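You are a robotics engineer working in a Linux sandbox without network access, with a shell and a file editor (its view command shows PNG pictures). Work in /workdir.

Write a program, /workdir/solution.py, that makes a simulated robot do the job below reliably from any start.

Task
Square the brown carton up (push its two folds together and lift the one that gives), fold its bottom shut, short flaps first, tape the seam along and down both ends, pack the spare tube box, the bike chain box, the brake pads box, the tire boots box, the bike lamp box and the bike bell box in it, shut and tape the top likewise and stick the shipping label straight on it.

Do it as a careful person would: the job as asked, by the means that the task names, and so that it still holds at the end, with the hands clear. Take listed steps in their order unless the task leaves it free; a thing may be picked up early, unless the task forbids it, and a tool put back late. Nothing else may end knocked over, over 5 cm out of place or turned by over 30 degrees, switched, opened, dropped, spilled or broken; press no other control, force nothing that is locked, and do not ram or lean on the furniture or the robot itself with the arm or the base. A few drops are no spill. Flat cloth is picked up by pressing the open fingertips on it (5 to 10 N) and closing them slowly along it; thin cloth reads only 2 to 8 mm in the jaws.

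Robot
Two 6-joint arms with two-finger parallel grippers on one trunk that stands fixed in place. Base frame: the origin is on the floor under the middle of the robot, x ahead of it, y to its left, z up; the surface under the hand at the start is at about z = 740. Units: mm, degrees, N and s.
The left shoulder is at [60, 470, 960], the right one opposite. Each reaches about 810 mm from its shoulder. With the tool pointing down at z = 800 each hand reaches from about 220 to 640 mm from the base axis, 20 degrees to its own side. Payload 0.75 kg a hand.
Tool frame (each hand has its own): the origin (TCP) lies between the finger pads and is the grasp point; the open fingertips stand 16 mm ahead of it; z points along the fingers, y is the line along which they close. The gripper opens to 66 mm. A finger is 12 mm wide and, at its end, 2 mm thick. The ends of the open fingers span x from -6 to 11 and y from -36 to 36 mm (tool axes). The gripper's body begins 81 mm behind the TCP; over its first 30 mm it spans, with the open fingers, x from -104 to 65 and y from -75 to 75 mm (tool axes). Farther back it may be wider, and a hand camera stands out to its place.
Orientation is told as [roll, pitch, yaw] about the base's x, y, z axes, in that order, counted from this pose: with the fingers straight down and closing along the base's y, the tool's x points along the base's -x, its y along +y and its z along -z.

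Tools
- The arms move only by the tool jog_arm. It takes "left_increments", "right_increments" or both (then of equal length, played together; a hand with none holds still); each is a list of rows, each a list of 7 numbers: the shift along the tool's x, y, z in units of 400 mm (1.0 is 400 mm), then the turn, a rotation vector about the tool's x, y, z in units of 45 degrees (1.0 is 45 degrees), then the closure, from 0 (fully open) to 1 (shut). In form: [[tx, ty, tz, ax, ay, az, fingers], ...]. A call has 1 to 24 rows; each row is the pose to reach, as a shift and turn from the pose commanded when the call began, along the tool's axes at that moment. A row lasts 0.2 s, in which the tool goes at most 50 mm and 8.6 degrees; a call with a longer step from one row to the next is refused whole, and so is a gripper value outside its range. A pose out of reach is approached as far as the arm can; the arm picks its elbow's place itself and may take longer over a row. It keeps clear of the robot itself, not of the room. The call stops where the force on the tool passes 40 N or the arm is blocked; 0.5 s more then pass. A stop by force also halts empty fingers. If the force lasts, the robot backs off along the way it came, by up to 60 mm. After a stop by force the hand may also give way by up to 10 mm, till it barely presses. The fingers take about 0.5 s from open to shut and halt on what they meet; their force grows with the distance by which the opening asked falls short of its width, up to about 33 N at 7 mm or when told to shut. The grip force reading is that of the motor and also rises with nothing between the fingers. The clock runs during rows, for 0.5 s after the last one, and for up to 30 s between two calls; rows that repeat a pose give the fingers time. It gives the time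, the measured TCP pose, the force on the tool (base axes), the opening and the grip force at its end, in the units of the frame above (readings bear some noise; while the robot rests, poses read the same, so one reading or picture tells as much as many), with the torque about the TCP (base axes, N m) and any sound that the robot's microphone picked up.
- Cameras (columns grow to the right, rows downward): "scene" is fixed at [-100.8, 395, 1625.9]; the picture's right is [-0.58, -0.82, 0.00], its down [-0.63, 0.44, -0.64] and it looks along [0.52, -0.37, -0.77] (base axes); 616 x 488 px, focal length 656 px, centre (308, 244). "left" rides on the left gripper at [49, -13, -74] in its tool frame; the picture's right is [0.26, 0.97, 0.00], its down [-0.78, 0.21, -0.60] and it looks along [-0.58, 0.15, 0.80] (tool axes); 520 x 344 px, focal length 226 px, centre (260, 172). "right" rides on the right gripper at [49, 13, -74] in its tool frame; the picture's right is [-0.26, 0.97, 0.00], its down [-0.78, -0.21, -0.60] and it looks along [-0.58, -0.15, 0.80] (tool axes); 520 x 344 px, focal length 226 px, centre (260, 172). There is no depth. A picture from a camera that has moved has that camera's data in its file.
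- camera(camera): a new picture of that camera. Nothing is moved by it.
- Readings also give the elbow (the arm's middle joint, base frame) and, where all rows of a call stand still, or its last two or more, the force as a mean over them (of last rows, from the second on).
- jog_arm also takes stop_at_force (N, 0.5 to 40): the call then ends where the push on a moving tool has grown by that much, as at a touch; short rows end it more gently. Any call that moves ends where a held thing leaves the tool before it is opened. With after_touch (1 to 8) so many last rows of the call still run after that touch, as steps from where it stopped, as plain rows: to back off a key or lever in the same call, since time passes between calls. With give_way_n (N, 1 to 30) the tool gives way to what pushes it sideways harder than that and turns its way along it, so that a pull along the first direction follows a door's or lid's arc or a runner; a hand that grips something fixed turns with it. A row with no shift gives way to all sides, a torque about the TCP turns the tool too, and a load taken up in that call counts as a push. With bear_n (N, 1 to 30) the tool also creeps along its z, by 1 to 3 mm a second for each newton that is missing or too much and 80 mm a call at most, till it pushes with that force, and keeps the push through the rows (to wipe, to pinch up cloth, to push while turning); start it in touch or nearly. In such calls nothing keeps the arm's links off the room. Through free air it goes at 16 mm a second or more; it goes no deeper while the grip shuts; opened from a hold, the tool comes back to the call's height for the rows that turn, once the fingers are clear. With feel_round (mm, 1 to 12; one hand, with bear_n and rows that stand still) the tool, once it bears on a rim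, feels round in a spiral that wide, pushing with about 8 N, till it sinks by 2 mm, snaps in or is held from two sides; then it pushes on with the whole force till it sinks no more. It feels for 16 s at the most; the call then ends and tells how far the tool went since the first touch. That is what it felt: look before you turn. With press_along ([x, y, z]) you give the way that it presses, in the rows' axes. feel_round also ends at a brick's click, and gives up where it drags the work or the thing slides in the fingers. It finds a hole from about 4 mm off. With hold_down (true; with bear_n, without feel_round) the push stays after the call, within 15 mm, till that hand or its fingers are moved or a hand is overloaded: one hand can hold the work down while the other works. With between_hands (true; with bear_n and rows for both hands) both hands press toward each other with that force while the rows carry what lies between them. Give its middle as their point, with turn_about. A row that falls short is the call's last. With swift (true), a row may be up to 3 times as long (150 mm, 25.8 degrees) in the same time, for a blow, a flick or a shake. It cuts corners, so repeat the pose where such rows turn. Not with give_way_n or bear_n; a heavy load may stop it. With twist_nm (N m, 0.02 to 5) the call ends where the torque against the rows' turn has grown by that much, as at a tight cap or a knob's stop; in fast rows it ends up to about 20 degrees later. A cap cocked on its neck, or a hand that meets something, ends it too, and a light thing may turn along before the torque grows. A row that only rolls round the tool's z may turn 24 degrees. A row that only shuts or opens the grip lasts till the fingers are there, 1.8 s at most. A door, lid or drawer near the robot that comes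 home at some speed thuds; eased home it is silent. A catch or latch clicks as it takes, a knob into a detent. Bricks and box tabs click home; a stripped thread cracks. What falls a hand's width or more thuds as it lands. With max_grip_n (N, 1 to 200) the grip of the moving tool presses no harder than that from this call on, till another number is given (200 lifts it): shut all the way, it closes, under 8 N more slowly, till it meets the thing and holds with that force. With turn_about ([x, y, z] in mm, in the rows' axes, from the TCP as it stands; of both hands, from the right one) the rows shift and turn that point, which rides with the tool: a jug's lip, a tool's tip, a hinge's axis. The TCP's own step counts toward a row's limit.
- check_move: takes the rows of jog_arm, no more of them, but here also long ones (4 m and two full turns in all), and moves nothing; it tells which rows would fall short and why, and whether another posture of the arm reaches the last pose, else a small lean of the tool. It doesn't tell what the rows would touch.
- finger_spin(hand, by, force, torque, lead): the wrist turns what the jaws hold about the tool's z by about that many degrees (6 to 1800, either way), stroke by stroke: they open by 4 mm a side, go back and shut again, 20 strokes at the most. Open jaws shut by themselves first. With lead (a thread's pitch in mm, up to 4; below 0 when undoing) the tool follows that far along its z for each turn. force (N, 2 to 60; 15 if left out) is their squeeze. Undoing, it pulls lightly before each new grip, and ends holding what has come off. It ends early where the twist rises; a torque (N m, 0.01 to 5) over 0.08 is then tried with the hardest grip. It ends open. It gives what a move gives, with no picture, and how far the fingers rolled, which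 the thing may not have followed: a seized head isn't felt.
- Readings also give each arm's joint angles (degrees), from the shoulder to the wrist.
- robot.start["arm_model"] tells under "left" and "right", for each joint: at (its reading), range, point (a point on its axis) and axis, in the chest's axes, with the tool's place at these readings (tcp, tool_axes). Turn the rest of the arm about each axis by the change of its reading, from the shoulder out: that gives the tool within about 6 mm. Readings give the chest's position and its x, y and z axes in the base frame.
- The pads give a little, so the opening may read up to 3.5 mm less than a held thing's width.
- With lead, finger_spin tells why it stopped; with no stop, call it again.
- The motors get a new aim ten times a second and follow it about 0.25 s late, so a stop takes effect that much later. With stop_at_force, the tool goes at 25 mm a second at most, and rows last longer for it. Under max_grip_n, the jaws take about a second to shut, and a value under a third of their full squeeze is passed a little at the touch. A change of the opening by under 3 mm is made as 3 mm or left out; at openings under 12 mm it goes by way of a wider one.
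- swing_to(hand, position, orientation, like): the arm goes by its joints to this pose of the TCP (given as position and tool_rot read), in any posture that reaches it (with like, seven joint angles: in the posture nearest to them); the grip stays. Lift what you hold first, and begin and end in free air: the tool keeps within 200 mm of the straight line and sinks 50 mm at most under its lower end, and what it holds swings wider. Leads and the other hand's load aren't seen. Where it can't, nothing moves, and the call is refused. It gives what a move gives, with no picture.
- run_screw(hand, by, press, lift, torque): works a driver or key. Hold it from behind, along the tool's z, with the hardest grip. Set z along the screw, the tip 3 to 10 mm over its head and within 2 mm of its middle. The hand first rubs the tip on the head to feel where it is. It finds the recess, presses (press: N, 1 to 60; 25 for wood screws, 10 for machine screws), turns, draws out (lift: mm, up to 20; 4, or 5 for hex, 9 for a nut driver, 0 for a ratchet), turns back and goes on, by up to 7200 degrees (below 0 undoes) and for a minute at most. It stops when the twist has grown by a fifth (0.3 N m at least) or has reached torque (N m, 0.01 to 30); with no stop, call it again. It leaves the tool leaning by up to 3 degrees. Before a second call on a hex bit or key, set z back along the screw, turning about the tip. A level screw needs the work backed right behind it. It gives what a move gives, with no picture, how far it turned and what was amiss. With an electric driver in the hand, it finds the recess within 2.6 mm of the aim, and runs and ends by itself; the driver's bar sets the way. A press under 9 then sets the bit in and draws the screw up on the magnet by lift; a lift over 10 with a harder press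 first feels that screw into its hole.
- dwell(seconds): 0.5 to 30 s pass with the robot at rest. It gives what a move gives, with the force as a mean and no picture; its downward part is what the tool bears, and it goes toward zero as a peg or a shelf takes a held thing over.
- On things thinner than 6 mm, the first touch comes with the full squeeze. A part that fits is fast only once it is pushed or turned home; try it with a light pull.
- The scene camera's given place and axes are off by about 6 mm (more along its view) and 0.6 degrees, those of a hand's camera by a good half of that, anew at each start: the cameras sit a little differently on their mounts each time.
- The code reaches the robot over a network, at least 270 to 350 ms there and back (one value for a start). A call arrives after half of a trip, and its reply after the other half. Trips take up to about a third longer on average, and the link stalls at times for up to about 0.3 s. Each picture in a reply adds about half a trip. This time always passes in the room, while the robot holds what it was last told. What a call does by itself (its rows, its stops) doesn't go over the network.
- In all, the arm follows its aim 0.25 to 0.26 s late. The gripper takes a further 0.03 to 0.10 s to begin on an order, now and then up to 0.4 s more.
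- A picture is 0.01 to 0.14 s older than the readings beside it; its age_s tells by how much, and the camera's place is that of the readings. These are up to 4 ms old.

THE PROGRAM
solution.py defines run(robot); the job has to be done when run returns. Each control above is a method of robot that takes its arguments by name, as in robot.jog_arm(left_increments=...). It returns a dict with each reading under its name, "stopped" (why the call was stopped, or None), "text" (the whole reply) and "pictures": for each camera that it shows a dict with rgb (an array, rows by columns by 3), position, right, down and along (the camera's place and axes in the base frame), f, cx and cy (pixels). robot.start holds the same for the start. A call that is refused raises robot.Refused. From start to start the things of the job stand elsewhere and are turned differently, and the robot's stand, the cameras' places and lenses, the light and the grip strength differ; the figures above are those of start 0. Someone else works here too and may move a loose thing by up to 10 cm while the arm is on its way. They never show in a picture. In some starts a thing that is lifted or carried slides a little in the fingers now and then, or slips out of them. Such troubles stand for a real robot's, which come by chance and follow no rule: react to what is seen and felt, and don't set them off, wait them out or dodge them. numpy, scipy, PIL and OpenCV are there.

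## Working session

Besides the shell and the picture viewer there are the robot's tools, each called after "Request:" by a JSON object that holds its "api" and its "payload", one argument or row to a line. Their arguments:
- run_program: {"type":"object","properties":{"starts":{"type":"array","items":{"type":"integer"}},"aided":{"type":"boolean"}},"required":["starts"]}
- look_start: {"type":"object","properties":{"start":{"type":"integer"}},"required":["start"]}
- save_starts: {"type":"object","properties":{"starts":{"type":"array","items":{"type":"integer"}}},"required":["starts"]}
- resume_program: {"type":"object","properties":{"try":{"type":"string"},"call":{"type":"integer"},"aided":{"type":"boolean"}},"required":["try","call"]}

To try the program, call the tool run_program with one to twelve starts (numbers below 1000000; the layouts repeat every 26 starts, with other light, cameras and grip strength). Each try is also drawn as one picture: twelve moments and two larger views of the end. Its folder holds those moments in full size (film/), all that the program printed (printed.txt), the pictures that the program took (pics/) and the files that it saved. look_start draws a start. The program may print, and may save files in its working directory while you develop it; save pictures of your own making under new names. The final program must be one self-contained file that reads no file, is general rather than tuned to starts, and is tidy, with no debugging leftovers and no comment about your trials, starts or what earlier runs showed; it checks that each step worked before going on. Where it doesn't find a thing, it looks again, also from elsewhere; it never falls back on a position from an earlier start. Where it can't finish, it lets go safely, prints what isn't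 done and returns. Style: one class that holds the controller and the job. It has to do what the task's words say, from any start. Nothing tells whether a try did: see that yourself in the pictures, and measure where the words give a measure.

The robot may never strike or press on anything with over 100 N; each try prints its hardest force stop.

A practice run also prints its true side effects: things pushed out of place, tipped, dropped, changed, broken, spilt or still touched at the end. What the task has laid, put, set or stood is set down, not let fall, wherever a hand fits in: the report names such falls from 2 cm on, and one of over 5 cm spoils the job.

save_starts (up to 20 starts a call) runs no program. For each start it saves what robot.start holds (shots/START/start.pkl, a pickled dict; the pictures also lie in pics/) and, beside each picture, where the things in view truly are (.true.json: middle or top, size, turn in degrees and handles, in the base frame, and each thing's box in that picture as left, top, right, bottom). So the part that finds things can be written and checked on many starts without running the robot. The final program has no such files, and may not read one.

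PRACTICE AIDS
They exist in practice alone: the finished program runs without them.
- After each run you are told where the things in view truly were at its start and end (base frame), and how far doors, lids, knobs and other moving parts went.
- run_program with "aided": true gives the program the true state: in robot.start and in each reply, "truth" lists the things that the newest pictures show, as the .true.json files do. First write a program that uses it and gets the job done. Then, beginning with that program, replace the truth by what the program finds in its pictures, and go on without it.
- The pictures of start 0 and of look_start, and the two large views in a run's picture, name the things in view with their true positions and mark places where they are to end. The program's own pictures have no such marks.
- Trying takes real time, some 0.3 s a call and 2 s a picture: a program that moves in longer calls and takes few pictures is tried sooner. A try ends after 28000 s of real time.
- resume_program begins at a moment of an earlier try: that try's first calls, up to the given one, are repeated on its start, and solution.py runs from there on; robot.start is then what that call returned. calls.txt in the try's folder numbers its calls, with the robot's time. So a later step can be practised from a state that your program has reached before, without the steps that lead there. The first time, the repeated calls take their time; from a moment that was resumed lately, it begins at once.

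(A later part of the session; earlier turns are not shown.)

```bash
cd /workdir && ls
```

```text
__pycache__
cal.pkl
calfit.py
calfit2.py
ctl.py
dev.py
e_cal.py
e_gun.py
e_sag.py
e_shape.py
e_sq.py
e_sq2.py
e_sq3.py
e_sq4.py
e_tape.py
e_turn.py
geo.py
kin.py
last.sh
mont.py
ortho.py
pics
runs
sagfit.py
shots
solution.py
start0
stiff.py
t1.py
up.py
v
```

```bash
cd /workdir && cat kin.py dev.py ctl.py
```

```text
import numpy as np
from scipy.spatial.transform import Rotation as Rot
np.set_printoptions(precision=1, suppress=True, linewidth=160)
def rx(a): return Rot.from_euler('x',a,degrees=True).as_matrix()
def ry(a): return Rot.from_euler('y',a,degrees=True).as_matrix()
def rz(a): return Rot.from_euler('z',a,degrees=True).as_matrix()
DOWN=np.diag([-1.,1.,-1.])
def pose(p,R=np.eye(3)):
    T=np.eye(4); T[:3,:3]=R; T[:3,3]=p; return T
def unit(v):
    v=np.asarray(v,float); return v/np.linalg.norm(v)
def axes(z,x=None,y=None):
    z=unit(z)
    if x is not None:
        y=unit(np.cross(z,x)); return np.c_[np.cross(y,z),y,z]
    x=unit(np.cross(y,z)); return np.c_[x,np.cross(z,x),z]
def rpy(r): return Rot.from_euler('xyz',r,degrees=True).as_matrix()@DOWN
def fk(side,q,frames=False):
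    s=1 if side=='right' else -1
    q=[v for i,v in enumerate(q) if len(q)==6 or i!=2]
    sh=np.array([60,-470*s,960.])
    R1=rz(s*q[0]); R2=R1@ry(q[1]); el=sh+R2@[59.6,0,300]
    R3=R2@ry(q[2]); wr=el+R3@[0,0,300]
    R4=R3@rz(s*q[3]); R5=R4@ry(q[4]); R6=R5@rz(s*q[5])
    T=pose(wr+R6@[0,0,199.7],R6)
    if frames: return T,(sh,el,wr),(R1,R2,R3,R4,R5,R6)
    return T
LIM=np.array([[-175,175],[-104,70],[2,178],[-175,175],[-105,126],[-175,175.]])
def ik(side,T):
    s=1 if side=='right' else -1
    w=T[:3,3]-199.7*T[:3,2]-[60,-470*s,960]
    a=np.degrees(np.arctan2(w[1],w[0])); r=np.hypot(w[0],w[1]); d=np.hypot(r,w[2]); l=np.hypot(59.6,300)
    if d>l+300-1: return []
    o=np.degrees(np.arctan2(59.6,300))
    up=np.degrees(np.arctan2(r,w[2])-np.arccos((l*l+d*d-9e4)/(2*l*d)))
    bend=180-np.degrees(np.arccos((l*l+9e4-d*d)/(2*l*300)))
    q2=up-o; q3=bend+o
    M=(rz(a)@ry(q2+q3)).T@T[:3,:3]
    b=np.degrees(np.arccos(np.clip(M[2,2],-1,1))); p=np.degrees(np.arctan2(M[1,2],M[0,2])); t=np.degrees(np.arctan2(M[2,1],-M[2,0]))
    wrap=lambda x:(x+180)%360-180
    return [np.array([s*a,q2,q3,s*p,b,s*t]),np.array([s*a,q2,q3,wrap(s*p+180),-b,wrap(s*t+180)])]
def margin(q): return np.min(np.minimum(q-LIM[:,0],LIM[:,1]-q))
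if __name__=='__main__':
    import pickle
    for i in range(4):
        d=pickle.load(open(f'shots/{i}/start.pkl','rb'))
        for s in ('left','right'):
            T=fk(s,d[s+'_joint angles']); print(T[:3,3]-d[s+'_position'], np.degrees(Rot.from_matrix(T[:3,:3].T@rpy(d[s+'_tool_rot'])).as_rotvec()), ik(s,T)[0])
import json, pickle, time, os, numpy as np
from kin import *
SIDES=('left','right')
def rotvec(R): return np.degrees(Rot.from_matrix(R).as_rotvec())
def blend(A,B,u):
    return pose(A[:3,3]+u*(B[:3,3]-A[:3,3]),A[:3,:3]@Rot.from_rotvec(u*rotvec(A[:3,:3].T@B[:3,:3]),degrees=True).as_matrix())
class Dev:
    def __init__(s,robot,state=None):
        s.robot=robot; s.r=robot.start; s.n=0; s.truth={}; s.logf=open('log.txt','a'); s.shots=[]
        s.note(robot.start)
        if 'left_position' not in s.r: s.call('dwell',seconds=0.5)
        s.cmd={h:s.at(h) for h in SIDES}; s.grip={h:0. for h in SIDES}
        if state:
            st=pickle.load(open(state,'rb')); s.cmd=st['cmd']; s.grip=st['grip']
    def save(s,name):
        pickle.dump(dict(cmd=s.cmd,grip=s.grip),open(name+'.pkl','wb')); s.log('saved',name,'after call',s.n)
    def log(s,*a): print(*a,file=s.logf,flush=True)
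    def note(s,r):
        if 'left_position' in r: s.r=r
        for t in r.get('truth',[]): s.truth[t['name']]=t
    def call(s,name,**k):
        r=getattr(s.robot,name)(**k); s.n+=1; s.note(r); return r
    def at(s,h): return pose(s.r[h+'_position'],rpy(s.r[h+'_tool_rot']))
    def force(s,h): return np.array(s.r[h+'_wrist_force'])
    def shot(s,cam,tag=''):
        r=s.call('camera',camera=cam); p=r['pictures'][cam]
        pickle.dump(dict(pic=p,r={k:v for k,v in s.r.items() if k not in('pictures','truth')},truth=r.get('truth'),cam=cam,tag=tag,cmd=s.cmd),open('shot_%03d_%s.pkl'%(s.n,cam),'wb'))
        s.log('  shot',s.n,cam,tag); return p
    def angles(s):
        return ' '.join('%s=%d'%(''.join(w[0] if w!='back' else 'k' for w in n.split()[2:]),t['now']) for n,t in sorted(s.truth.items()) if 'now' in t)
    def thing(s,n):
        t=s.truth.get(n); return None if not t else (t['centre'],t.get('yaw'),t.get('tilt'),t.get('foot_top_z'),t.get('handles'))
    def status(s,h):
        A=s.at(h);C=s.cmd[h]
        return '%s p%s e%s r%s F%s T%s gap %.1f gf %.0f q%s'%(h[0],A[:3,3].round(),A[:3,3]-C[:3,3],rotvec(A[:3,:3]@C[:3,:3].T),s.force(h),np.round(np.array(s.r[h+'_ft_torque'])*10,1),s.r[h+'_finger_gap'],s.r[h+'_gripper_force'],np.delete(np.round(s.r[h+'_joint angles']).astype(int),2))
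    def go(s,left=None,right=None,v=35,w=7,gl=None,gr=None,hold=0,tag='',**opt):
        way={h:(list(t) if isinstance(t,list) else [t]) for h,t in (('left',left),('right',right)) if t is not None}
        for h,g in (('left',gl),('right',gr)):
            if g is not None:
                s.grip[h]=g; way.setdefault(h,[s.cmd[h]])
        m=max(len(x) for x in way.values())
        for h in way: way[h]=[s.cmd[h]]+way[h]+[way[h][-1]]*(m-len(way[h]))
        rows={h:[] for h in way}
        for i in range(m):
            n=max(max(np.linalg.norm(x[i+1][:3,3]-x[i][:3,3])/v,np.linalg.norm(rotvec(x[i][:3,:3].T@x[i+1][:3,:3]))/w) for x in way.values())
            n=max(1,int(np.ceil(n-1e-6)))
            for h,x in way.items(): rows[h]+=[blend(x[i],x[i+1],(k+1)/n) for k in range(n)]
        for h in rows: rows[h]+=[rows[h][-1]]*hold
        N=len(next(iter(rows.values())))
        for a in range(0,N,24):
            k={}
            for h in rows:
                I=np.linalg.inv(s.cmd[h]); out=[]
                for T in rows[h][a:a+24]:
                    D=I@T; out.append([*map(float,D[:3,3]/400),*map(float,rotvec(D[:3,:3])/45),float(s.grip[h])])
                k[h+'_increments']=out
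            r=s.call('jog_arm',**k,**opt)
            for h in rows: s.cmd[h]=rows[h][a:a+24][-1]
            s.log('#%d t%.1f %s'%(s.n,r['t'],tag),'STOP '+str(r['stopped']) if r['stopped'] else '',s.extra(r))
            for h in rows: s.log('    ',s.status(h))
            if r['stopped'] or opt.get('bear_n') or opt.get('give_way_n'):
                for h in rows: s.cmd[h]=s.at(h)
            if r['stopped']: break
        return r
    def extra(s,r):
        return {k:v for k,v in r.items() if k not in('stopped','text','t','truth','pictures') and not k.startswith(('left_','right_','chest')) and 'joints allow' not in k} or ''
    def swing(s,h,T,like=None):
        k=dict(hand=h,position=[float(x) for x in T[:3,3]],orientation=[float(x) for x in Rot.from_matrix(T[:3,:3]@DOWN).as_euler('xyz',degrees=True)])
        if like is not None: k['like']=[float(x) for x in np.insert(like,2,0)]
        r=s.call('swing_to',**k); s.cmd[h]=T
        s.log('#%d t%.1f swing'%(s.n,r['t']),r['stopped'] or '',s.extra(r)); s.log('    ',s.status(h)); return r
def shift(T,d): 
    T=T.copy(); T[:3,3]+=d; return T
def turn(T,R,c=None):
    c=T[:3,3] if c is None else np.asarray(c,float)
    return pose(c+R@(T[:3,3]-c),R@T[:3,:3])
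CAM={'left':pose([49,-13,-74],np.array([[0.26,0.97,0],[-0.78,0.21,-0.6],[-0.58,0.15,0.8]]).T),'right':pose([49,13,-74],np.array([[-0.26,0.97,0],[-0.78,-0.21,-0.6],[-0.58,-0.15,0.8]]).T)}
from dev import *
OFFS={21:{'left':[-1.15,-0.16,-0.11,2.59,1.3,3.33],'right':[-1.53,-0.29,0.52,3.99,-0.42,-3.84]},
      22:{'left':[-0.62,0.06,-0.26,-1.25,2.87,-0.75],'right':[-0.26,-0.12,-0.01,-0.72,1.18,2.84]},
      23:{'left':[-0.28,-0.19,0.19,-0.29,0.67,-1.9],'right':[-0.75,0.1,0.14,3.22,-0.68,5.45]}}
GIVE=np.array([0,.14,.12,.9,.55,3]); PLAY=np.array([.15,.72,.4,.25,.27,.25])
UP=np.array([0,0,1.])
def grav(h,q,load=None):
    s=1 if h=='right' else -1
    T,(sh,el,wr),(R1,R2,R3,R4,R5,R6)=fk(h,q,True)
    M=[(0.8,sh+.7*(el-sh),1),(.32,el+.35*(wr-el),2),(.41,el+.85*(wr-el),3),(.12,wr,4),(.7,wr+R6@[-8,0,85],5)]
    if load is not None: M.append((load[0],T[:3,3]+R6@load[1],5))
    ax=[s*UP,R1[:,1],R1[:,1],s*R3[:,2],R4[:,1],s*R5[:,2]]; pt=[sh,sh,el,wr,wr,wr]
    return np.array([sum(m*9.81e-3*(np.cross(c-pt[j],-UP)@ax[j]) for m,c,k in M if k>=j) for j in range(6)])
SOFT=np.array([.87,.25,.2,.8,.3,3])
def torques(h,q,F,at):
    s=1 if h=='right' else -1
    T,(sh,el,wr),(R1,R2,R3,R4,R5,R6)=fk(h,q,True); c=T[:3,3]+R6@at
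    ax=[s*UP,R1[:,1],R1[:,1],s*R3[:,2],R4[:,1],s*R5[:,2]]; pt=[sh,sh,el,wr,wr,wr]
    return np.array([np.cross(c-pt[j],F)@ax[j]*1e-3 for j in range(6)])
class Ctl(Dev):
    def __init__(s,robot,st=21,state=None):
        s.off={h:np.array(OFFS[st][h]) for h in SIDES}
        super().__init__(robot)
        s.load={h:None for h in SIDES}; s.q={h:s.qr(h)+s.off[h] for h in SIDES}; s.dirn={h:np.zeros(6) for h in SIDES}; s.mem={}; s.push={h:np.zeros(3) for h in SIDES}; s.pt={h:TIP for h in SIDES}; s.brief=1
        if state: s.__dict__.update(pickle.load(open(state,'rb')))
    def save(s,name):
        pickle.dump({k:getattr(s,k) for k in('cmd','grip','load','q','dirn','mem','push','pt')},open(name+'.pkl','wb')); s.log('saved',name,'after call',s.n)
    def qr(s,h): return np.delete(s.r[h+'_joint angles'],2)
    def true(s,h): return fk(h,s.qr(h)+s.off[h])
    def aim(s,h): return fk(h,s.q[h])
    def solve(s,h,T,q0):
        c=ik(h,T)
        if not c: raise ValueError('reach %s %s'%(h,T[:3,3]))
        c=[q0+(q-q0+180)%360-180 for q in c]; q=min(c,key=lambda q:np.abs(q-q0).sum())
        if margin(q-s.off[h])<1: raise ValueError('limit %s %s %s'%(h,T[:3,3],q))
        return q
    def order(s,h,q,d,F=None):
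        t=torques(h,q,s.push[h] if F is None else F,s.pt[h])
        if s.load[h]: t=t+torques(h,q,UP*9.81*s.load[h][0],s.load[h][1])
        return fk(h,q-s.off[h]-GIVE*grav(h,q)+PLAY*d+SOFT*t)
    def status(s,h):
        A=s.true(h);C=s.aim(h)
        if getattr(s,'brief',0): return '%s p%s e%s F%s'%(h[0],(A@np.r_[TIP,1])[:3].round().astype(int),(A[:3,3]-C[:3,3]).round().astype(int),s.force(h).round().astype(int))
        return '%s p%s e%s r%s F%s T%s g%.1f/%.0f q%s'%(h[0],A[:3,3].round().astype(int),A[:3,3]-C[:3,3],rotvec(A[:3,:3]@C[:3,:3].T),s.force(h).round().astype(int),np.round(np.array(s.r[h+'_ft_torque'])*10).astype(int),s.r[h+'_finger_gap'],s.r[h+'_gripper_force'],s.qr(h).round().astype(int))
    def extra(s,r):
        e=super().extra(r) or {}; e={k[:30]:str(v)[:90] for k,v in e.items() if not k.startswith('stop')}; return e or ''
    def swing(s,h,T,flip=0):
        q=ik(h,T)[flip]; d=np.clip((q-s.q[h])/.5,-1,1); C=s.order(h,q,d); s.q[h]=q; s.dirn[h]=d
        return super().swing(h,C,q-s.off[h])
    def go(s,left=None,right=None,v=30,w=6,gl=None,gr=None,hold=0,tag='',pl=None,pr=None,n0=1,**opt):
        way={h:(list(t) if isinstance(t,list) else [t]) for h,t in (('left',left),('right',right)) if t is not None}
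        for h,g in (('left',gl),('right',gr)):
            if g is not None:
                s.grip[h]=g; way.setdefault(h,[s.aim(h)])
        old=dict(s.push)
        for h,g in (('left',pl),('right',pr)):
            if g is not None:
                s.push[h]=np.array(g,float)*np.ones(3); way.setdefault(h,[s.aim(h)])
        m=max(len(x) for x in way.values())
        for h in way: way[h]=[s.aim(h)]+way[h]+[way[h][-1]]*(m-len(way[h]))
        rows={h:[] for h in way}
        for i in range(m):
            n=max(max(np.linalg.norm(x[i+1][:3,3]-x[i][:3,3])/v,np.linalg.norm(rotvec(x[i][:3,:3].T@x[i+1][:3,:3]))/w) for x in way.values())
            n=max(n0,int(np.ceil(n-1e-6)))
            for h,x in way.items(): rows[h]+=[blend(x[i],x[i+1],(k+1)/n) for k in range(n)]
        for h in rows:
            q,d=s.q[h],s.dirn[h]; out=[]
            for i,T in enumerate(rows[h]+[rows[h][-1]]*hold):
                n=s.solve(h,T,q); d=np.clip(d+(n-q)/.25,-1,1); q=n; out.append((s.order(h,q,d,old[h]+(s.push[h]-old[h])*min(1,(i+1)/len(rows[h]))),q,d))
            rows[h]=out
        N=len(next(iter(rows.values())))
        for a in range(0,N,24):
            k={}
            for h in rows:
                I=np.linalg.inv(s.cmd[h]); out=[]
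                for T,_,_ in rows[h][a:a+24]:
                    D=I@T; out.append([*map(float,D[:3,3]/400),*map(float,rotvec(D[:3,:3])/45),float(s.grip[h])])
                k[h+'_increments']=out
            r=s.call('jog_arm',**k,**opt)
            for h in rows: s.cmd[h],s.q[h],s.dirn[h]=rows[h][a:a+24][-1]
            s.log('#%d %s'%(s.n,tag),'STOP '+str(r['stopped'])[:90] if r['stopped'] else '',s.extra(r),' | '.join(' '.join(s.status(h).split()) for h in rows))
            if r['stopped']:
                for h in rows: s.cmd[h]=s.at(h); s.q[h]=s.qr(h)+s.off[h]; s.push[h]=np.zeros(3)
                break
        return r
    def see(s,tag='',cam='scene',what=('brown carton',)):
        s.truth={}; s.shot(cam,tag); s.log('     ',s.angles() if 'brown carton' in what else '',*[s.thing(n) for n in what])
inv=np.linalg.inv
def arc(T,axis,ang,c,n=None):
    n=n or max(1,int(np.ceil(abs(ang)/6)))
    return [turn(T,Rot.from_rotvec(unit(axis)*ang*(k+1)/n,degrees=True).as_matrix(),c) for k in range(n)]
ROLLER=np.array([141.5,-50.5,0])
def gun_grasp(alpha,x=-55,dz=0):
    a=np.radians(alpha); return pose([x,-16.5,dz],axes([np.sin(a),0,-np.cos(a)],x=[-1,0,0]))
def gun_at(p,t,n):
    "gun frame with roller centre p, travel t; n: angle in the gun frame of the downward direction"
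    t=unit(t); z=np.cross(t,-UP); a=np.radians(n)
    x=-UP*np.cos(a)+t*np.sin(a); R=np.c_[x,np.cross(z,x),z]
    return pose(np.array(p)-R@ROLLER,R)
def _ortho(T):
    u,_,vt=np.linalg.svd(T[:3,:3]); return pose(T[:3,3],u@vt)
CAM={h:_ortho(T) for h,T in CAM.items()}
def look(h,eye,tgt,up=UP,pitch=0):
    a=unit(np.array(tgt,float)-eye); Rc=axes(a,y=up)@rx(pitch)
    return pose(eye,Rc)@inv(CAM[h])
TIP=np.array([4,0,16.])
def tip_at(p,R,tip=TIP): return pose(np.array(p,float)-R@tip,R)
def chisel(toward,tilt,flip=1):
    "fingers tilt degrees off vertical toward the horizontal direction, closing in that plane"
    toward=unit(toward); a=np.radians(tilt); z=toward*np.sin(a)-UP*np.cos(a)
    return axes(z,x=flip*np.cross(UP,toward))
def fork(toward,tilt,flip=1):
    "likewise, closing level; flip=1: real camera on the underside"
    toward=unit(toward); a=np.radians(tilt); z=toward*np.sin(a)-UP*np.cos(a)
    return axes(z,x=flip*(-toward*np.cos(a)-UP*np.sin(a)))
X,Y=np.eye(3)[:2]
def palm(K,n,p,e,t,flip=1,off=0):
    "open fingertips on the wall of carton K with inward normal n at p; e: closing direction; t: lean about e"
    n=K[:3,:3]@n; e=K[:3,:3]@e; a=np.radians(t)
    z=n*np.cos(a)+np.cross(e,n)*np.sin(a)
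    return tip_at(K[:3,:3]@np.array(p,float)+K[:3,3]-n*(off+5*abs(np.sin(a))),axes(z,y=e*flip))
def carton(d):
    "carton frame from truth: origin mid walls, Y to left wall, Z to top"
    d.truth={}; d.shot('scene'); g=lambda n:np.array(d.truth['brown carton'+n]['centre']) if 'brown carton'+n in d.truth else None
    d.log('     ',d.angles(),*['%s%s'%(n[1:2] or 'f',g(n).astype(int)) for n in ('',' left wall',' right wall',' back wall') if g(n) is not None],d.truth.get('brown carton',{}).get('yaw'),d.truth.get('brown carton',{}).get('tilt'))
```

```bash
cd /workdir && cat geo.py e_turn.py last.sh e_sq.py e_sq2.py e_sq3.py e_sq4.py
```

```text
from ctl import *
import itertools
def grid(x,y,z,step=16):
    ax=[np.linspace(a,b,max(2,int(abs(b-a)/step)+2)) for a,b in (x,y,z)]
    P=np.array(list(itertools.product(*ax))); on=sum(np.isclose(P[:,i],a[0])|np.isclose(P[:,i],a[-1]) for i,a in enumerate(ax))
    return P[on>=1]
def hand_pts(h,gap=0,tips=True):
    s=1 if h=='right' else -1
    P=[grid((-37,30),(-75,75),(-108,-81)),grid((43,67),(13*s-12,13*s+12),(-97,-73)),grid((-125,-60),(-25,25),(-145,-92)),grid((-35,35),(-30,30),(-200,-108))]
    for z in np.arange(16 if tips else -8,-82,-12):
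        k=min(76,16-z)/76
        P.append([[x,g*y,z] for x in (-1-29*k,4-3*k,9+23*k) for y in (gap/2+6.6*k,gap/2+2+32*k) for g in (1,-1)])
    return np.vstack(P)
def box(c,size,yaw=0,R=None): return (pose(c,rz(yaw) if R is None else R),np.array(size)/2)
def dist(P,b):
    T,hs=b; d=np.abs((P-T[:3,3])@T[:3,:3])-hs
    return (np.linalg.norm(np.maximum(d,0),axis=1)+np.minimum(d.max(1),0)).min()
W21={'table':box([500,0,690],[2000,2000,100]),'platform':box([0,0,735],[350,1200,200]),'boxes':box([430,295,760],[320,170,40]),
 'gun':box([440,-350,767],[310,130,54],10),'feeder':box([505,-500,778],[140,120,76]),'board':box([740,20,850],[70,340,230])}
def arm_pts(h,q,T,gap=0,tips=True):
    _,(sh,el,wr),_=fk(h,q,True)
    return hand_pts(h,gap,tips)@T[:3,:3].T+T[:3,3], np.linspace(el,wr,8)
def check(h,Ts,W=W21,gap=0,tips=True,show=True):
    out=[]
    for flip in (0,1):
        c=ik(h,Ts[0])
        if not c: return print(h,'out of reach at 0')
        q=c[flip]; Q=[];worst={}
        for i,T in enumerate(Ts):
            c=ik(h,T)
            if not c: return print(h,'out of reach at',i)
            q=min([q+(k-q+180)%360-180 for k in c],key=lambda k:np.abs(k-q).sum()); Q.append(q)
            P,A=arm_pts(h,q,T,gap,tips)
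            for n,b in W.items(): worst[n]=min(worst.get(n,(99,0)),(int(min(dist(P,b),dist(A,b)-32)),i))
        Q=np.array(Q); m=min(margin(q) for q in Q)
        if m>0: print(h,flip,'margin %d'%m,'J3min %d'%Q[:,2].min(),'|J5|min %d'%np.abs(Q[:,4]).min(),'step %d'%(np.abs(np.diff(Q,axis=0)).max() if len(Q)>1 else 0),Q[0].astype(int),Q[-1].astype(int),{n:v for n,v in worst.items() if v[0]<30})
def press(K,p,n,x,lean,off=0):
    "shut tips on carton K at p, inward normal n; x: tool x before leaning; lean: vector (deg, carton frame) toward which the tool points"
    lean=np.array(lean,float); R=Rot.from_rotvec(np.cross(n,lean),degrees=True).as_matrix()@axes(n,x=x)
    m=R.T@n; back=5*abs(m[0])+2*abs(m[1])
    return K@tip_at(np.array(p,float)-n*(off+back),R)
from geo import *
K0=pose([403.5,-35.5,823],np.c_[-UP,Y,X]); K1=shift(K0,[-10,0,85]); K2=turn(K1,ry(90)); K2[2,3]=871
def G(K,a=30,off=0,l=47):
    w=ry(-a)@X; return {h:press(K,[0,118*s,0],-s*Y,np.cross(Y,w),w*l,off) for h,s in (('left',1),('right',-1))}
def path(Ks):
    gs=[G(K) for K in Ks]; return dict(left=[g['left'] for g in gs],right=[g['right'] for g in gs])
U=np.linspace(0,1,10)[1:]
def run(robot):
    d=Ctl(robot,state='/workdir/runs/019_start21/off.pkl')
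    d.go(**G(K0,off=40)); d.go(**G(K0,off=2),v=8); d.go(**G(K0),pl=-10*Y,pr=10*Y,n0=3)
    d.go(**G(K1),v=15); carton(d)
    d.go(**path([turn(K1,ry(90*u)) for u in U[:4]]),v=15); carton(d)
    d.go(**path([turn(K1,ry(90*u)) for u in U[4:]]),v=15); carton(d)
    d.go(**G(K2),v=8); carton(d); d.save('stood')
    d.go(pl=0,pr=0,n0=3);d.go(**G(K2,off=25),v=8); carton(d); d.save('free')
if __name__=='__main__':
    p=path([K0,K1]+[turn(K1,ry(90*u)) for u in U]+[K2]); print(p['left'][0][:3,2]*100,p['left'][-1][:3,2]*100)
    for h in SIDES: check(h,p[h])
#!/bin/bash
# usage: last.sh [cols scale] : log + montage of the pictures of the newest run
R=$(ls -d runs/*_* | sort | tail -1); echo $R; cat $R/log.txt | grep -v '^  shot' | cut -c1-${W:-260}; tail -n 4 $R/printed.txt
python3 - "$R" "${1:-4}" "${2:-0.85}" "${3:-}" <<'P'
import sys,glob,pickle,cv2,numpy as np
R,cols,sc=sys.argv[1],int(sys.argv[2]),float(sys.argv[3]); ims=[]
for f in sorted(glob.glob(R+'/shot_*.pkl')):
    S=pickle.load(open(f,'rb')); im=S['pic']['rgb'][:,:,::-1].copy()
    if S['cam']!='scene': im=im[::-1,::-1].copy()
    elif sys.argv[4]:
        x0,y0,x1,y1=map(int,sys.argv[4].split(',')); im=im[y0:y1,x0:x1]; im=cv2.resize(im,(520,int(520*im.shape[0]/im.shape[1])),interpolation=cv2.INTER_CUBIC)
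    else: im=cv2.resize(im,(520,412),interpolation=cv2.INTER_AREA)
    im=cv2.resize(im,None,fx=sc,fy=sc,interpolation=cv2.INTER_CUBIC if sc>1 else cv2.INTER_AREA)
    cv2.putText(im,f.split('_')[-2]+' '+S['tag'],(3,14),0,0.5,(0,255,255),1); ims.append(im)
if ims:
    H=max(i.shape[0] for i in ims);W=max(i.shape[1] for i in ims)
    ims=[cv2.copyMakeBorder(i,0,H-i.shape[0],0,W-i.shape[1],0) for i in ims]
    while len(ims)%cols: ims.append(np.zeros_like(ims[0]))
    cv2.imwrite('v/a.png',np.vstack([np.hstack(ims[i:i+cols]) for i in range(0,len(ims),cols)]))
P
from ctl import *
def run(robot):
    d=Ctl(robot); u=np.array([0,1,0.]); c=np.array([405,35,740.])
    def L(off,dz=0,tilt=29):
        return tip_at(c+u*(117+off)+UP*dz,chisel(-u,tilt,-1))
    def C(th):
        a=np.radians(th); return c+u*(-115-160*np.cos(a))+UP*(3.4+160*np.sin(a))
    def R(th,off=0,dz=0,tilt=26):
        return tip_at(C(th)-u*(2+off)+UP*(dz+.5),chisel(u,tilt,1))
    def dirn(th): return unit(c+u*115+UP*3-C(th))
    d.swing('left',L(10,120)); d.swing('right',R(2,10,120))
    d.go(left=L(8,20),right=R(2,8,15),gl=1,gr=1); d.go(left=L(8,0),right=R(2,8),v=6)
    d.go(left=L(0),right=R(2),v=3)
    for F in (8,12,15,18,21,24,27):
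        d.go(right=R(2),pl=-F*u,pr=F*u,n0=3); d.go(right=R(5),n0=3); d.see('F%d'%F)
        if d.truth['brown carton left wall']['now']>3: break
    d.go(right=[R(t) for t in (8,11,14)],v=4)
    for th,F in ((25,8),(45,6)):
        d.go(right=R(th),pl=-F*dirn(th)*[1,1,0],pr=F*dirn(th),v=8); d.see(str(th))
    d.save('half')
    d.go(right=R(45,15,0),pl=0,pr=0,v=8); d.see('rel'); d.call('dwell',seconds=3); d.see('rel')
from ctl import *
def run(robot):
    d=Ctl(robot,state='/workdir/runs/015_start21/half.pkl'); u=np.array([0,1,0.]); c=np.array([405,34,740.])
    def rot(v,a): a=np.radians(a); return u*(v[0]*np.cos(a)-v[1]*np.sin(a))+UP*(v[0]*np.sin(a)+v[1]*np.cos(a))
    def P(th,ph,s):
        a=np.radians(th); B=c+u*(-115-s)+UP*3.4
        return B+rot([232,-2],ph), B+rot([-160*np.cos(a)-2,160*np.sin(a)+.5],ph)
    def go(th,ph,s,tl,tr,F,**k):
        A,C=P(th,ph,s); n=unit(A-C)
        d.go(left=tip_at(A,chisel(-u,tl,-1)),right=tip_at(C,chisel(u,tr,1)),pl=-F*n,pr=F*n,v=8,w=3,**k)
    go(60,0,15,29,33,3); go(75,0,40,34,42,3); go(85,0,70,45,48,3); go(92,0,80,48,50,2); d.see('92')
    d.save('sq92'); A,C=P(92,0,80)
    for k in (20,40,60):
        A,C=P(92-k/2,0,80); d.go(right=tip_at(C,chisel(u,50,1)),pl=0,pr=0,v=8); d.see('back %d'%(92-k/2))
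from ctl import *
def run(robot):
    d=Ctl(robot,state='/workdir/runs/017_start21/sq92.pkl'); u=np.array([0,1,0.]); c=np.array([405,34,740.])
    def rot(v,a): a=np.radians(a); return u*(v[0]*np.cos(a)-v[1]*np.sin(a))+UP*(v[0]*np.sin(a)+v[1]*np.cos(a))
    def P(th,ph,s):
        a=np.radians(th); B=c+u*(-115-s)+UP*3.4
        return B+rot([232,-2],ph), B+rot([-160*np.cos(a)-2,160*np.sin(a)+.5],ph)
    def go(th,ph,s,tl,tr,F,**k):
        A,C=P(th,ph,s); n=unit(A-C)
        d.go(left=tip_at(A,chisel(-u,tl,-1)),right=tip_at(C,chisel(u,tr,1)),pl=-F*n,pr=F*n,v=10,w=3,**k)
    go(95,8,80,52,52,2); go(100,18,70,55,55,2); d.see('100')
    go(110,25,70,55,55,2); go(120,32,70,55,55,2); d.see('120')
    go(130,38,70,55,55,2); go(140,44,70,55,55,2); d.see('140'); d.save('sq140')
    for th,ph in ((125,28),(110,13),(100,4),(90,0),(80,0),(70,0)):
        go(th,ph,70,55,55,0); d.see('back %d'%th)
from ctl import *
def run(robot):
    d=Ctl(robot,state='/workdir/runs/018_start21/sq140.pkl'); u=np.array([0,1,0.]); c=np.array([405,34,740.])
    def rot(v,a): a=np.radians(a); return u*(v[0]*np.cos(a)-v[1]*np.sin(a))+UP*(v[0]*np.sin(a)+v[1]*np.cos(a))
    def P(th,ph,s):
        a=np.radians(th); B=c+u*(-115-s)+UP*3.4
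        return B+rot([232,-2],ph), B+rot([-160*np.cos(a)-2,160*np.sin(a)+.5],ph)
    def go(th,ph,s,tl,tr,F,**k):
        A,C=P(th,ph,s); n=unit(A-C)
        d.go(left=tip_at(A,chisel(-u,tl,-1)),right=tip_at(C,chisel(u,tr,1)),pl=-F*n,pr=F*n,v=10,w=3,**k)
    d.call('dwell',seconds=30)
    for th,ph in ((125,28),(110,13),(100,4),(90,0),(80,0),(70,0)):
        go(th,ph,70,np.interp(th,[90,110],[47,55]),55,0)
        if th<95: d.see('back %d'%th)
    d.call('dwell',seconds=10); d.see('')
    d.go(left=shift(d.aim('left'),[0,12,0]),right=shift(d.aim('right'),[0,-20,40]),v=10)
    d.go(left=shift(d.aim('left'),[0,20,120])); d.see('off'); d.save('off')
```

View /workdir/start0/pics/000_scene.png

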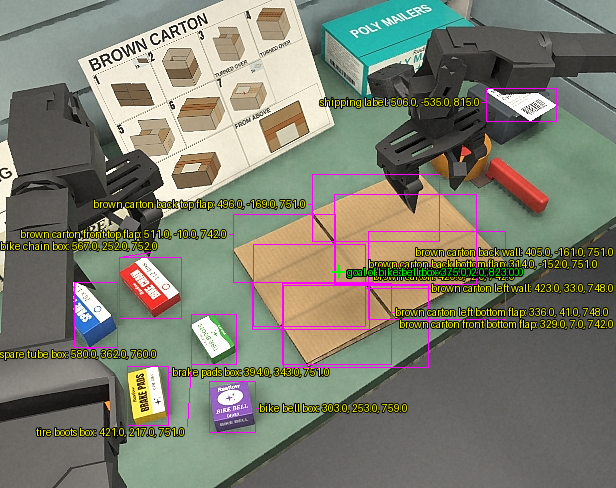

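```bash
cd /workdir && ./last.sh 3 1; ls v; cat e_gun.py e_tape.py; cat shots/21/pics/000_scene.true.json | python3 -c "
import json,sys
d=json.load(sys.stdin)
for t in (d if isinstance(d,list) else d.get('things',d)): print(t)
" | cut -c1-420
```

```text
runs/029_start21
#1    l p[403 125 821] e[ 0 1 -1] F[2 0 4] | r p[ 403 -195 822] e[ 0 0 -1] F[3 0 4]
#2    l p[403 86 823] e[-1 0 0] F[-4 5 3] | r p[ 402 -158 822] e[-1 -1 -1] F[-5 -5 3]
#3    l p[402 83 822] e[-2 -1 -1] F[-3 14 3] | r p[ 403 -155 822] e[-1 0 -1] F[ -5 -15 5]
#4    l p[391 83 906] e[-2 -1 -2] F[ 2 8 -4] | r p[ 391 -154 906] e[-2 1 -2] F[ 2 -11 -6]
      kbf=0 ktf=0 kw=91 lbf=0 ltf=0 lw=88 rbf=0 rtf=0 rw=88 f[394 -35 826] l[395  81 907] r[ 393 -153  909] b[394 -37 990] -91.0 0
#6    l p[389 83 906] e[-4 -1 -2] F[-8 15 0] | r p[ 391 -154 906] e[-2 1 -2] F[ -8 -14 -1]
      kbf=0 kw=91 lbf=0 ltf=0 lw=88 rbf=0 rtf=0 rw=88 f[340 -34 845] l[393  82 906] r[ 393 -152  908] b[447 -36 969] -90.0 41
#8    l p[389 83 908] e[-4 -1 0] F[-11 16 2] | r p[ 391 -154 908] e[-3 1 0] F[-11 -14 2]
      kbf=0 kw=91 lbf=0 ltf=0 lw=88 rbf=0 rtf=0 rw=88 f[310 -34 907] l[392  81 906] r[ 392 -152  907] b[474 -37 906] -90.0 90
#10    l p[391 83 874] e[-2 -1 3] F[-11 18 6] | r p[ 394 -154 872] e[0 1 1] F[-11 -15 6]
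      kbf=0 kw=91 lbf=0 ltf=0 lw=88 rbf=0 rtf=0 rw=88 f[313 -35 871] l[394  81 871] r[ 395 -153  871] b[476 -37 871] -90.0 90
saved stood after call 11
#12    l p[393 84 871] e[0 0 0] F[-8 4 3] | r p[ 395 -154 872] e[2 1 1] F[-3 -2 3]
#13    l p[393 109 869] e[ 0 0 -2] F[11 -6 -6] | r p[ 393 -181 870] e[ 0 -1 -1] F[12 4 -7]
      kw=91 lbf=0 ltf=0 lw=88 rbf=0 rtf=0 rw=88 f[313 -35 871] l[394  81 871] r[ 396 -153  871] b[477 -37 871] -90.0 90
saved free after call 14
a.png
b.png
m0.png
m1.png
m2.png
from ctl import *
def run(robot):
    d=Ctl(robot); GN=('red tape gun',)
    d.swing('left',pose([330,400,1050],DOWN)); d.swing('right',pose([330,-400,1050],DOWN))
    G=pose([439,-351,769],rz(10)); H=gun_grasp(28,-55,3)
    d.go(right=shift(G@H,[-10,0,70]),gr=0.2); d.go(right=G@H,v=15); d.see('pre','right',GN)
    d.go(gr=1,hold=5); d.see('grip','right',GN)
    d.load['right']=(0.3,(inv(H)@[10,0,0,1])[:3])
    d.go(right=shift(G@H,[0,0,30]),v=10); d.see('lift','right',GN)
    d.go(right=shift(G@H,[0,0,150]),v=15); d.see('lift','right',GN)
    d.call('dwell',seconds=3); d.log(d.r['right_mean force']); d.see('lift','right',GN); d.see('','scene',GN)
    t=[-1,0,0]
    d.go(right=gun_at([500,-150,880],t,-40)@H,w=4); d.see('up','right',GN); d.see('','scene',GN)
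    d.save('held')
from ctl import *
def run(robot):
    d=Ctl(robot,state='/workdir/runs/008_start21/held.pkl'); GN=('red tape gun',)
    H=gun_grasp(42,-55,3); t=[-1,0,0]; n=-40
    d.swing('left',look('left',[400,60,850],[420,-150,780],pitch=-15))
    g=lambda x,z,n=n:gun_at([x,-150,750+12+z],t,n)@H
    d.go(right=g(450,30)); d.go(right=g(450,-18),v=8); d.go(right=g(390,-18),v=8); d.see('hard','left',GN)
    d.go(right=g(390,30),v=8); d.see('lift','left',GN)
    d.go(right=g(450,30,0)); d.go(right=g(450,-14,0),v=8); d.go(right=g(390,-14,0),v=8); d.see('n0','left',GN)
    d.go(right=g(390,30,0),v=8); d.see('lift','left',GN)
    d.go(right=g(400,30,35)); d.go(right=g(400,-8,35),v=8); d.go(right=g(350,-8,35),v=8); d.see('n35','left',GN)
    d.go(right=g(350,30,35),v=8); d.see('lift','left',GN)
{'name': 'brown carton', 'centre': [405.0, 35.0, 742.0], 'size': [230.0, 101.0, 4.0], 'yaw': -90.0, 'tilt': 0, 'foot_top_z': [740.0, 743.0], 'box': [269, 276, 372, 332]}
{'name': 'spare tube box', 'centre': [535.0, 345.0, 760.0], 'size': [105.0, 50.0, 40.0], 'yaw': -4.0, 'tilt': 0, 'foot_top_z': [740.0, 780.0]}
{'name': 'brown carton inside', 'top': [360.0, 35.0, 823.0], 'size': [218.0, 148.0], 'yaw': -90.0}
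{'name': 'bike chain box', 'centre': [525.0, 240.0, 752.0], 'size': [100.0, 52.0, 24.0], 'yaw': 3.0, 'tilt': 0, 'foot_top_z': [740.0, 764.0], 'box': [184, 262, 236, 321]}
{'name': 'brake pads box', 'centre': [410.0, 350.0, 751.0], 'size': [75.0, 45.0, 22.0], 'yaw': 5.0, 'tilt': 0, 'foot_top_z': [740.0, 762.0], 'box': [194, 358, 218, 401]}
{'name': 'tire boots box', 'centre': [405.0, 245.0, 751.0], 'size': [70.0, 40.0, 22.0], 'yaw': -6.0, 'tilt': 0, 'foot_top_z': [740.0, 762.0], 'box': [224, 318, 265, 365]}
{'name': 'bike lamp box', 'centre': [305.0, 345.0, 757.0], 'size': [60.0, 45.0, 35.0], 'yaw': -86.0, 'tilt': 0, 'foot_top_z': [740.0, 775.0], 'box': [211, 399, 256, 441]}
{'name': 'bike bell box', 'centre': [305.0, 240.0, 759.0], 'size': [55.0, 52.0, 38.0], 'yaw': -95.0, 'tilt': 0, 'foot_top_z': [740.0, 778.0], 'box': [260, 357, 305, 407]}
{'name': 'shipping label', 'centre': [490.0, -500.0, 815.0], 'size': [76.0, 114.0, 0.0], 'yaw': -90.0, 'tilt': 0, 'foot_top_z': [814.0, 816.0], 'box': [475, 82, 526, 110]}
{'name': 'brown carton back bottom flap', 'centre': [314.0, -125.0, 751.0], 'handles': [[281.0, -162.0, 751.0]], 'moves': 'turns', 'axis': [0.0, -1.0, 0.0], 'pivot': [354.0, -125.0, 751.0], 'now': 0.0, 'shut_open': [90.0, 0.0], 'box': [373, 210, 486, 307]}
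{'name': 'brown carton back wall', 'centre': [405.0, -125.0, 751.0], 'moves': 'turns', 'axis': [-1.0, 0.0, 0.0], 'pivot': [405.0, -240.0, 749.0], 'now': 178.0, 'shut_open': [90.0, 0.0], 'box': [334, 184, 456, 277]}
{'name': 'brown carton front bottom flap', 'centre': [314.0, 35.0, 742.0], 'handles': [[281.0, 72.0, 742.0]], 'moves': 'turns', 'axis': [0.0, 1.0, 0.0], 'pivot': [354.0, 35.0, 742.0], 'now': 0.0, 'shut_open': [90.0, 0.0], 'box': [308, 277, 427, 364]}
{'name': 'brown carton left bottom flap', 'centre': [318.0, 70.0, 748.0], 'handles': [[285.0, 44.0, 749.0]], 'moves': 'turns', 'axis': [0.0, -1.0, 0.03], 'pivot': [358.0, 70.0, 748.0], 'now': 0.0, 'shut_open': [90.0, 0.0], 'box': [305, 276, 400, 362]}
{'name': 'brown carton back top flap', 'centre': [496.0, -125.0, 751.0], 'handles': [[529.0, -125.0, 751.0]], 'moves': 'turns', 'axis': [0.0, 1.0, 0.0], 'pivot': [456.0, -125.0, 751.0], 'now': 0.0, 'shut_open': [90.0, 0.0], 'box': [309, 155, 410, 239]}
{'name': 'brown carton left wall', 'centre': [405.0, 70.0, 748.0], 'moves': 'turns', 'axis': [-1.0, 0.0, 0.0], 'pivot': [405.0, -10.0, 749.0], 'now': 2.0, 'shut_open': [90.0, 0.0], 'box': [271, 241, 370, 329]}
{'name': 'brown carton front top flap', 'centre': [496.0, 35.0, 742.0], 'handles': [[529.0, 35.0, 742.0]], 'moves': 'turns', 'axis': [0.0, -1.0, 0.0], 'pivot': [456.0, 35.0, 742.0], 'now': 0.0, 'shut_open': [90.0, 0.0], 'box': [244, 214, 335, 290]}
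```

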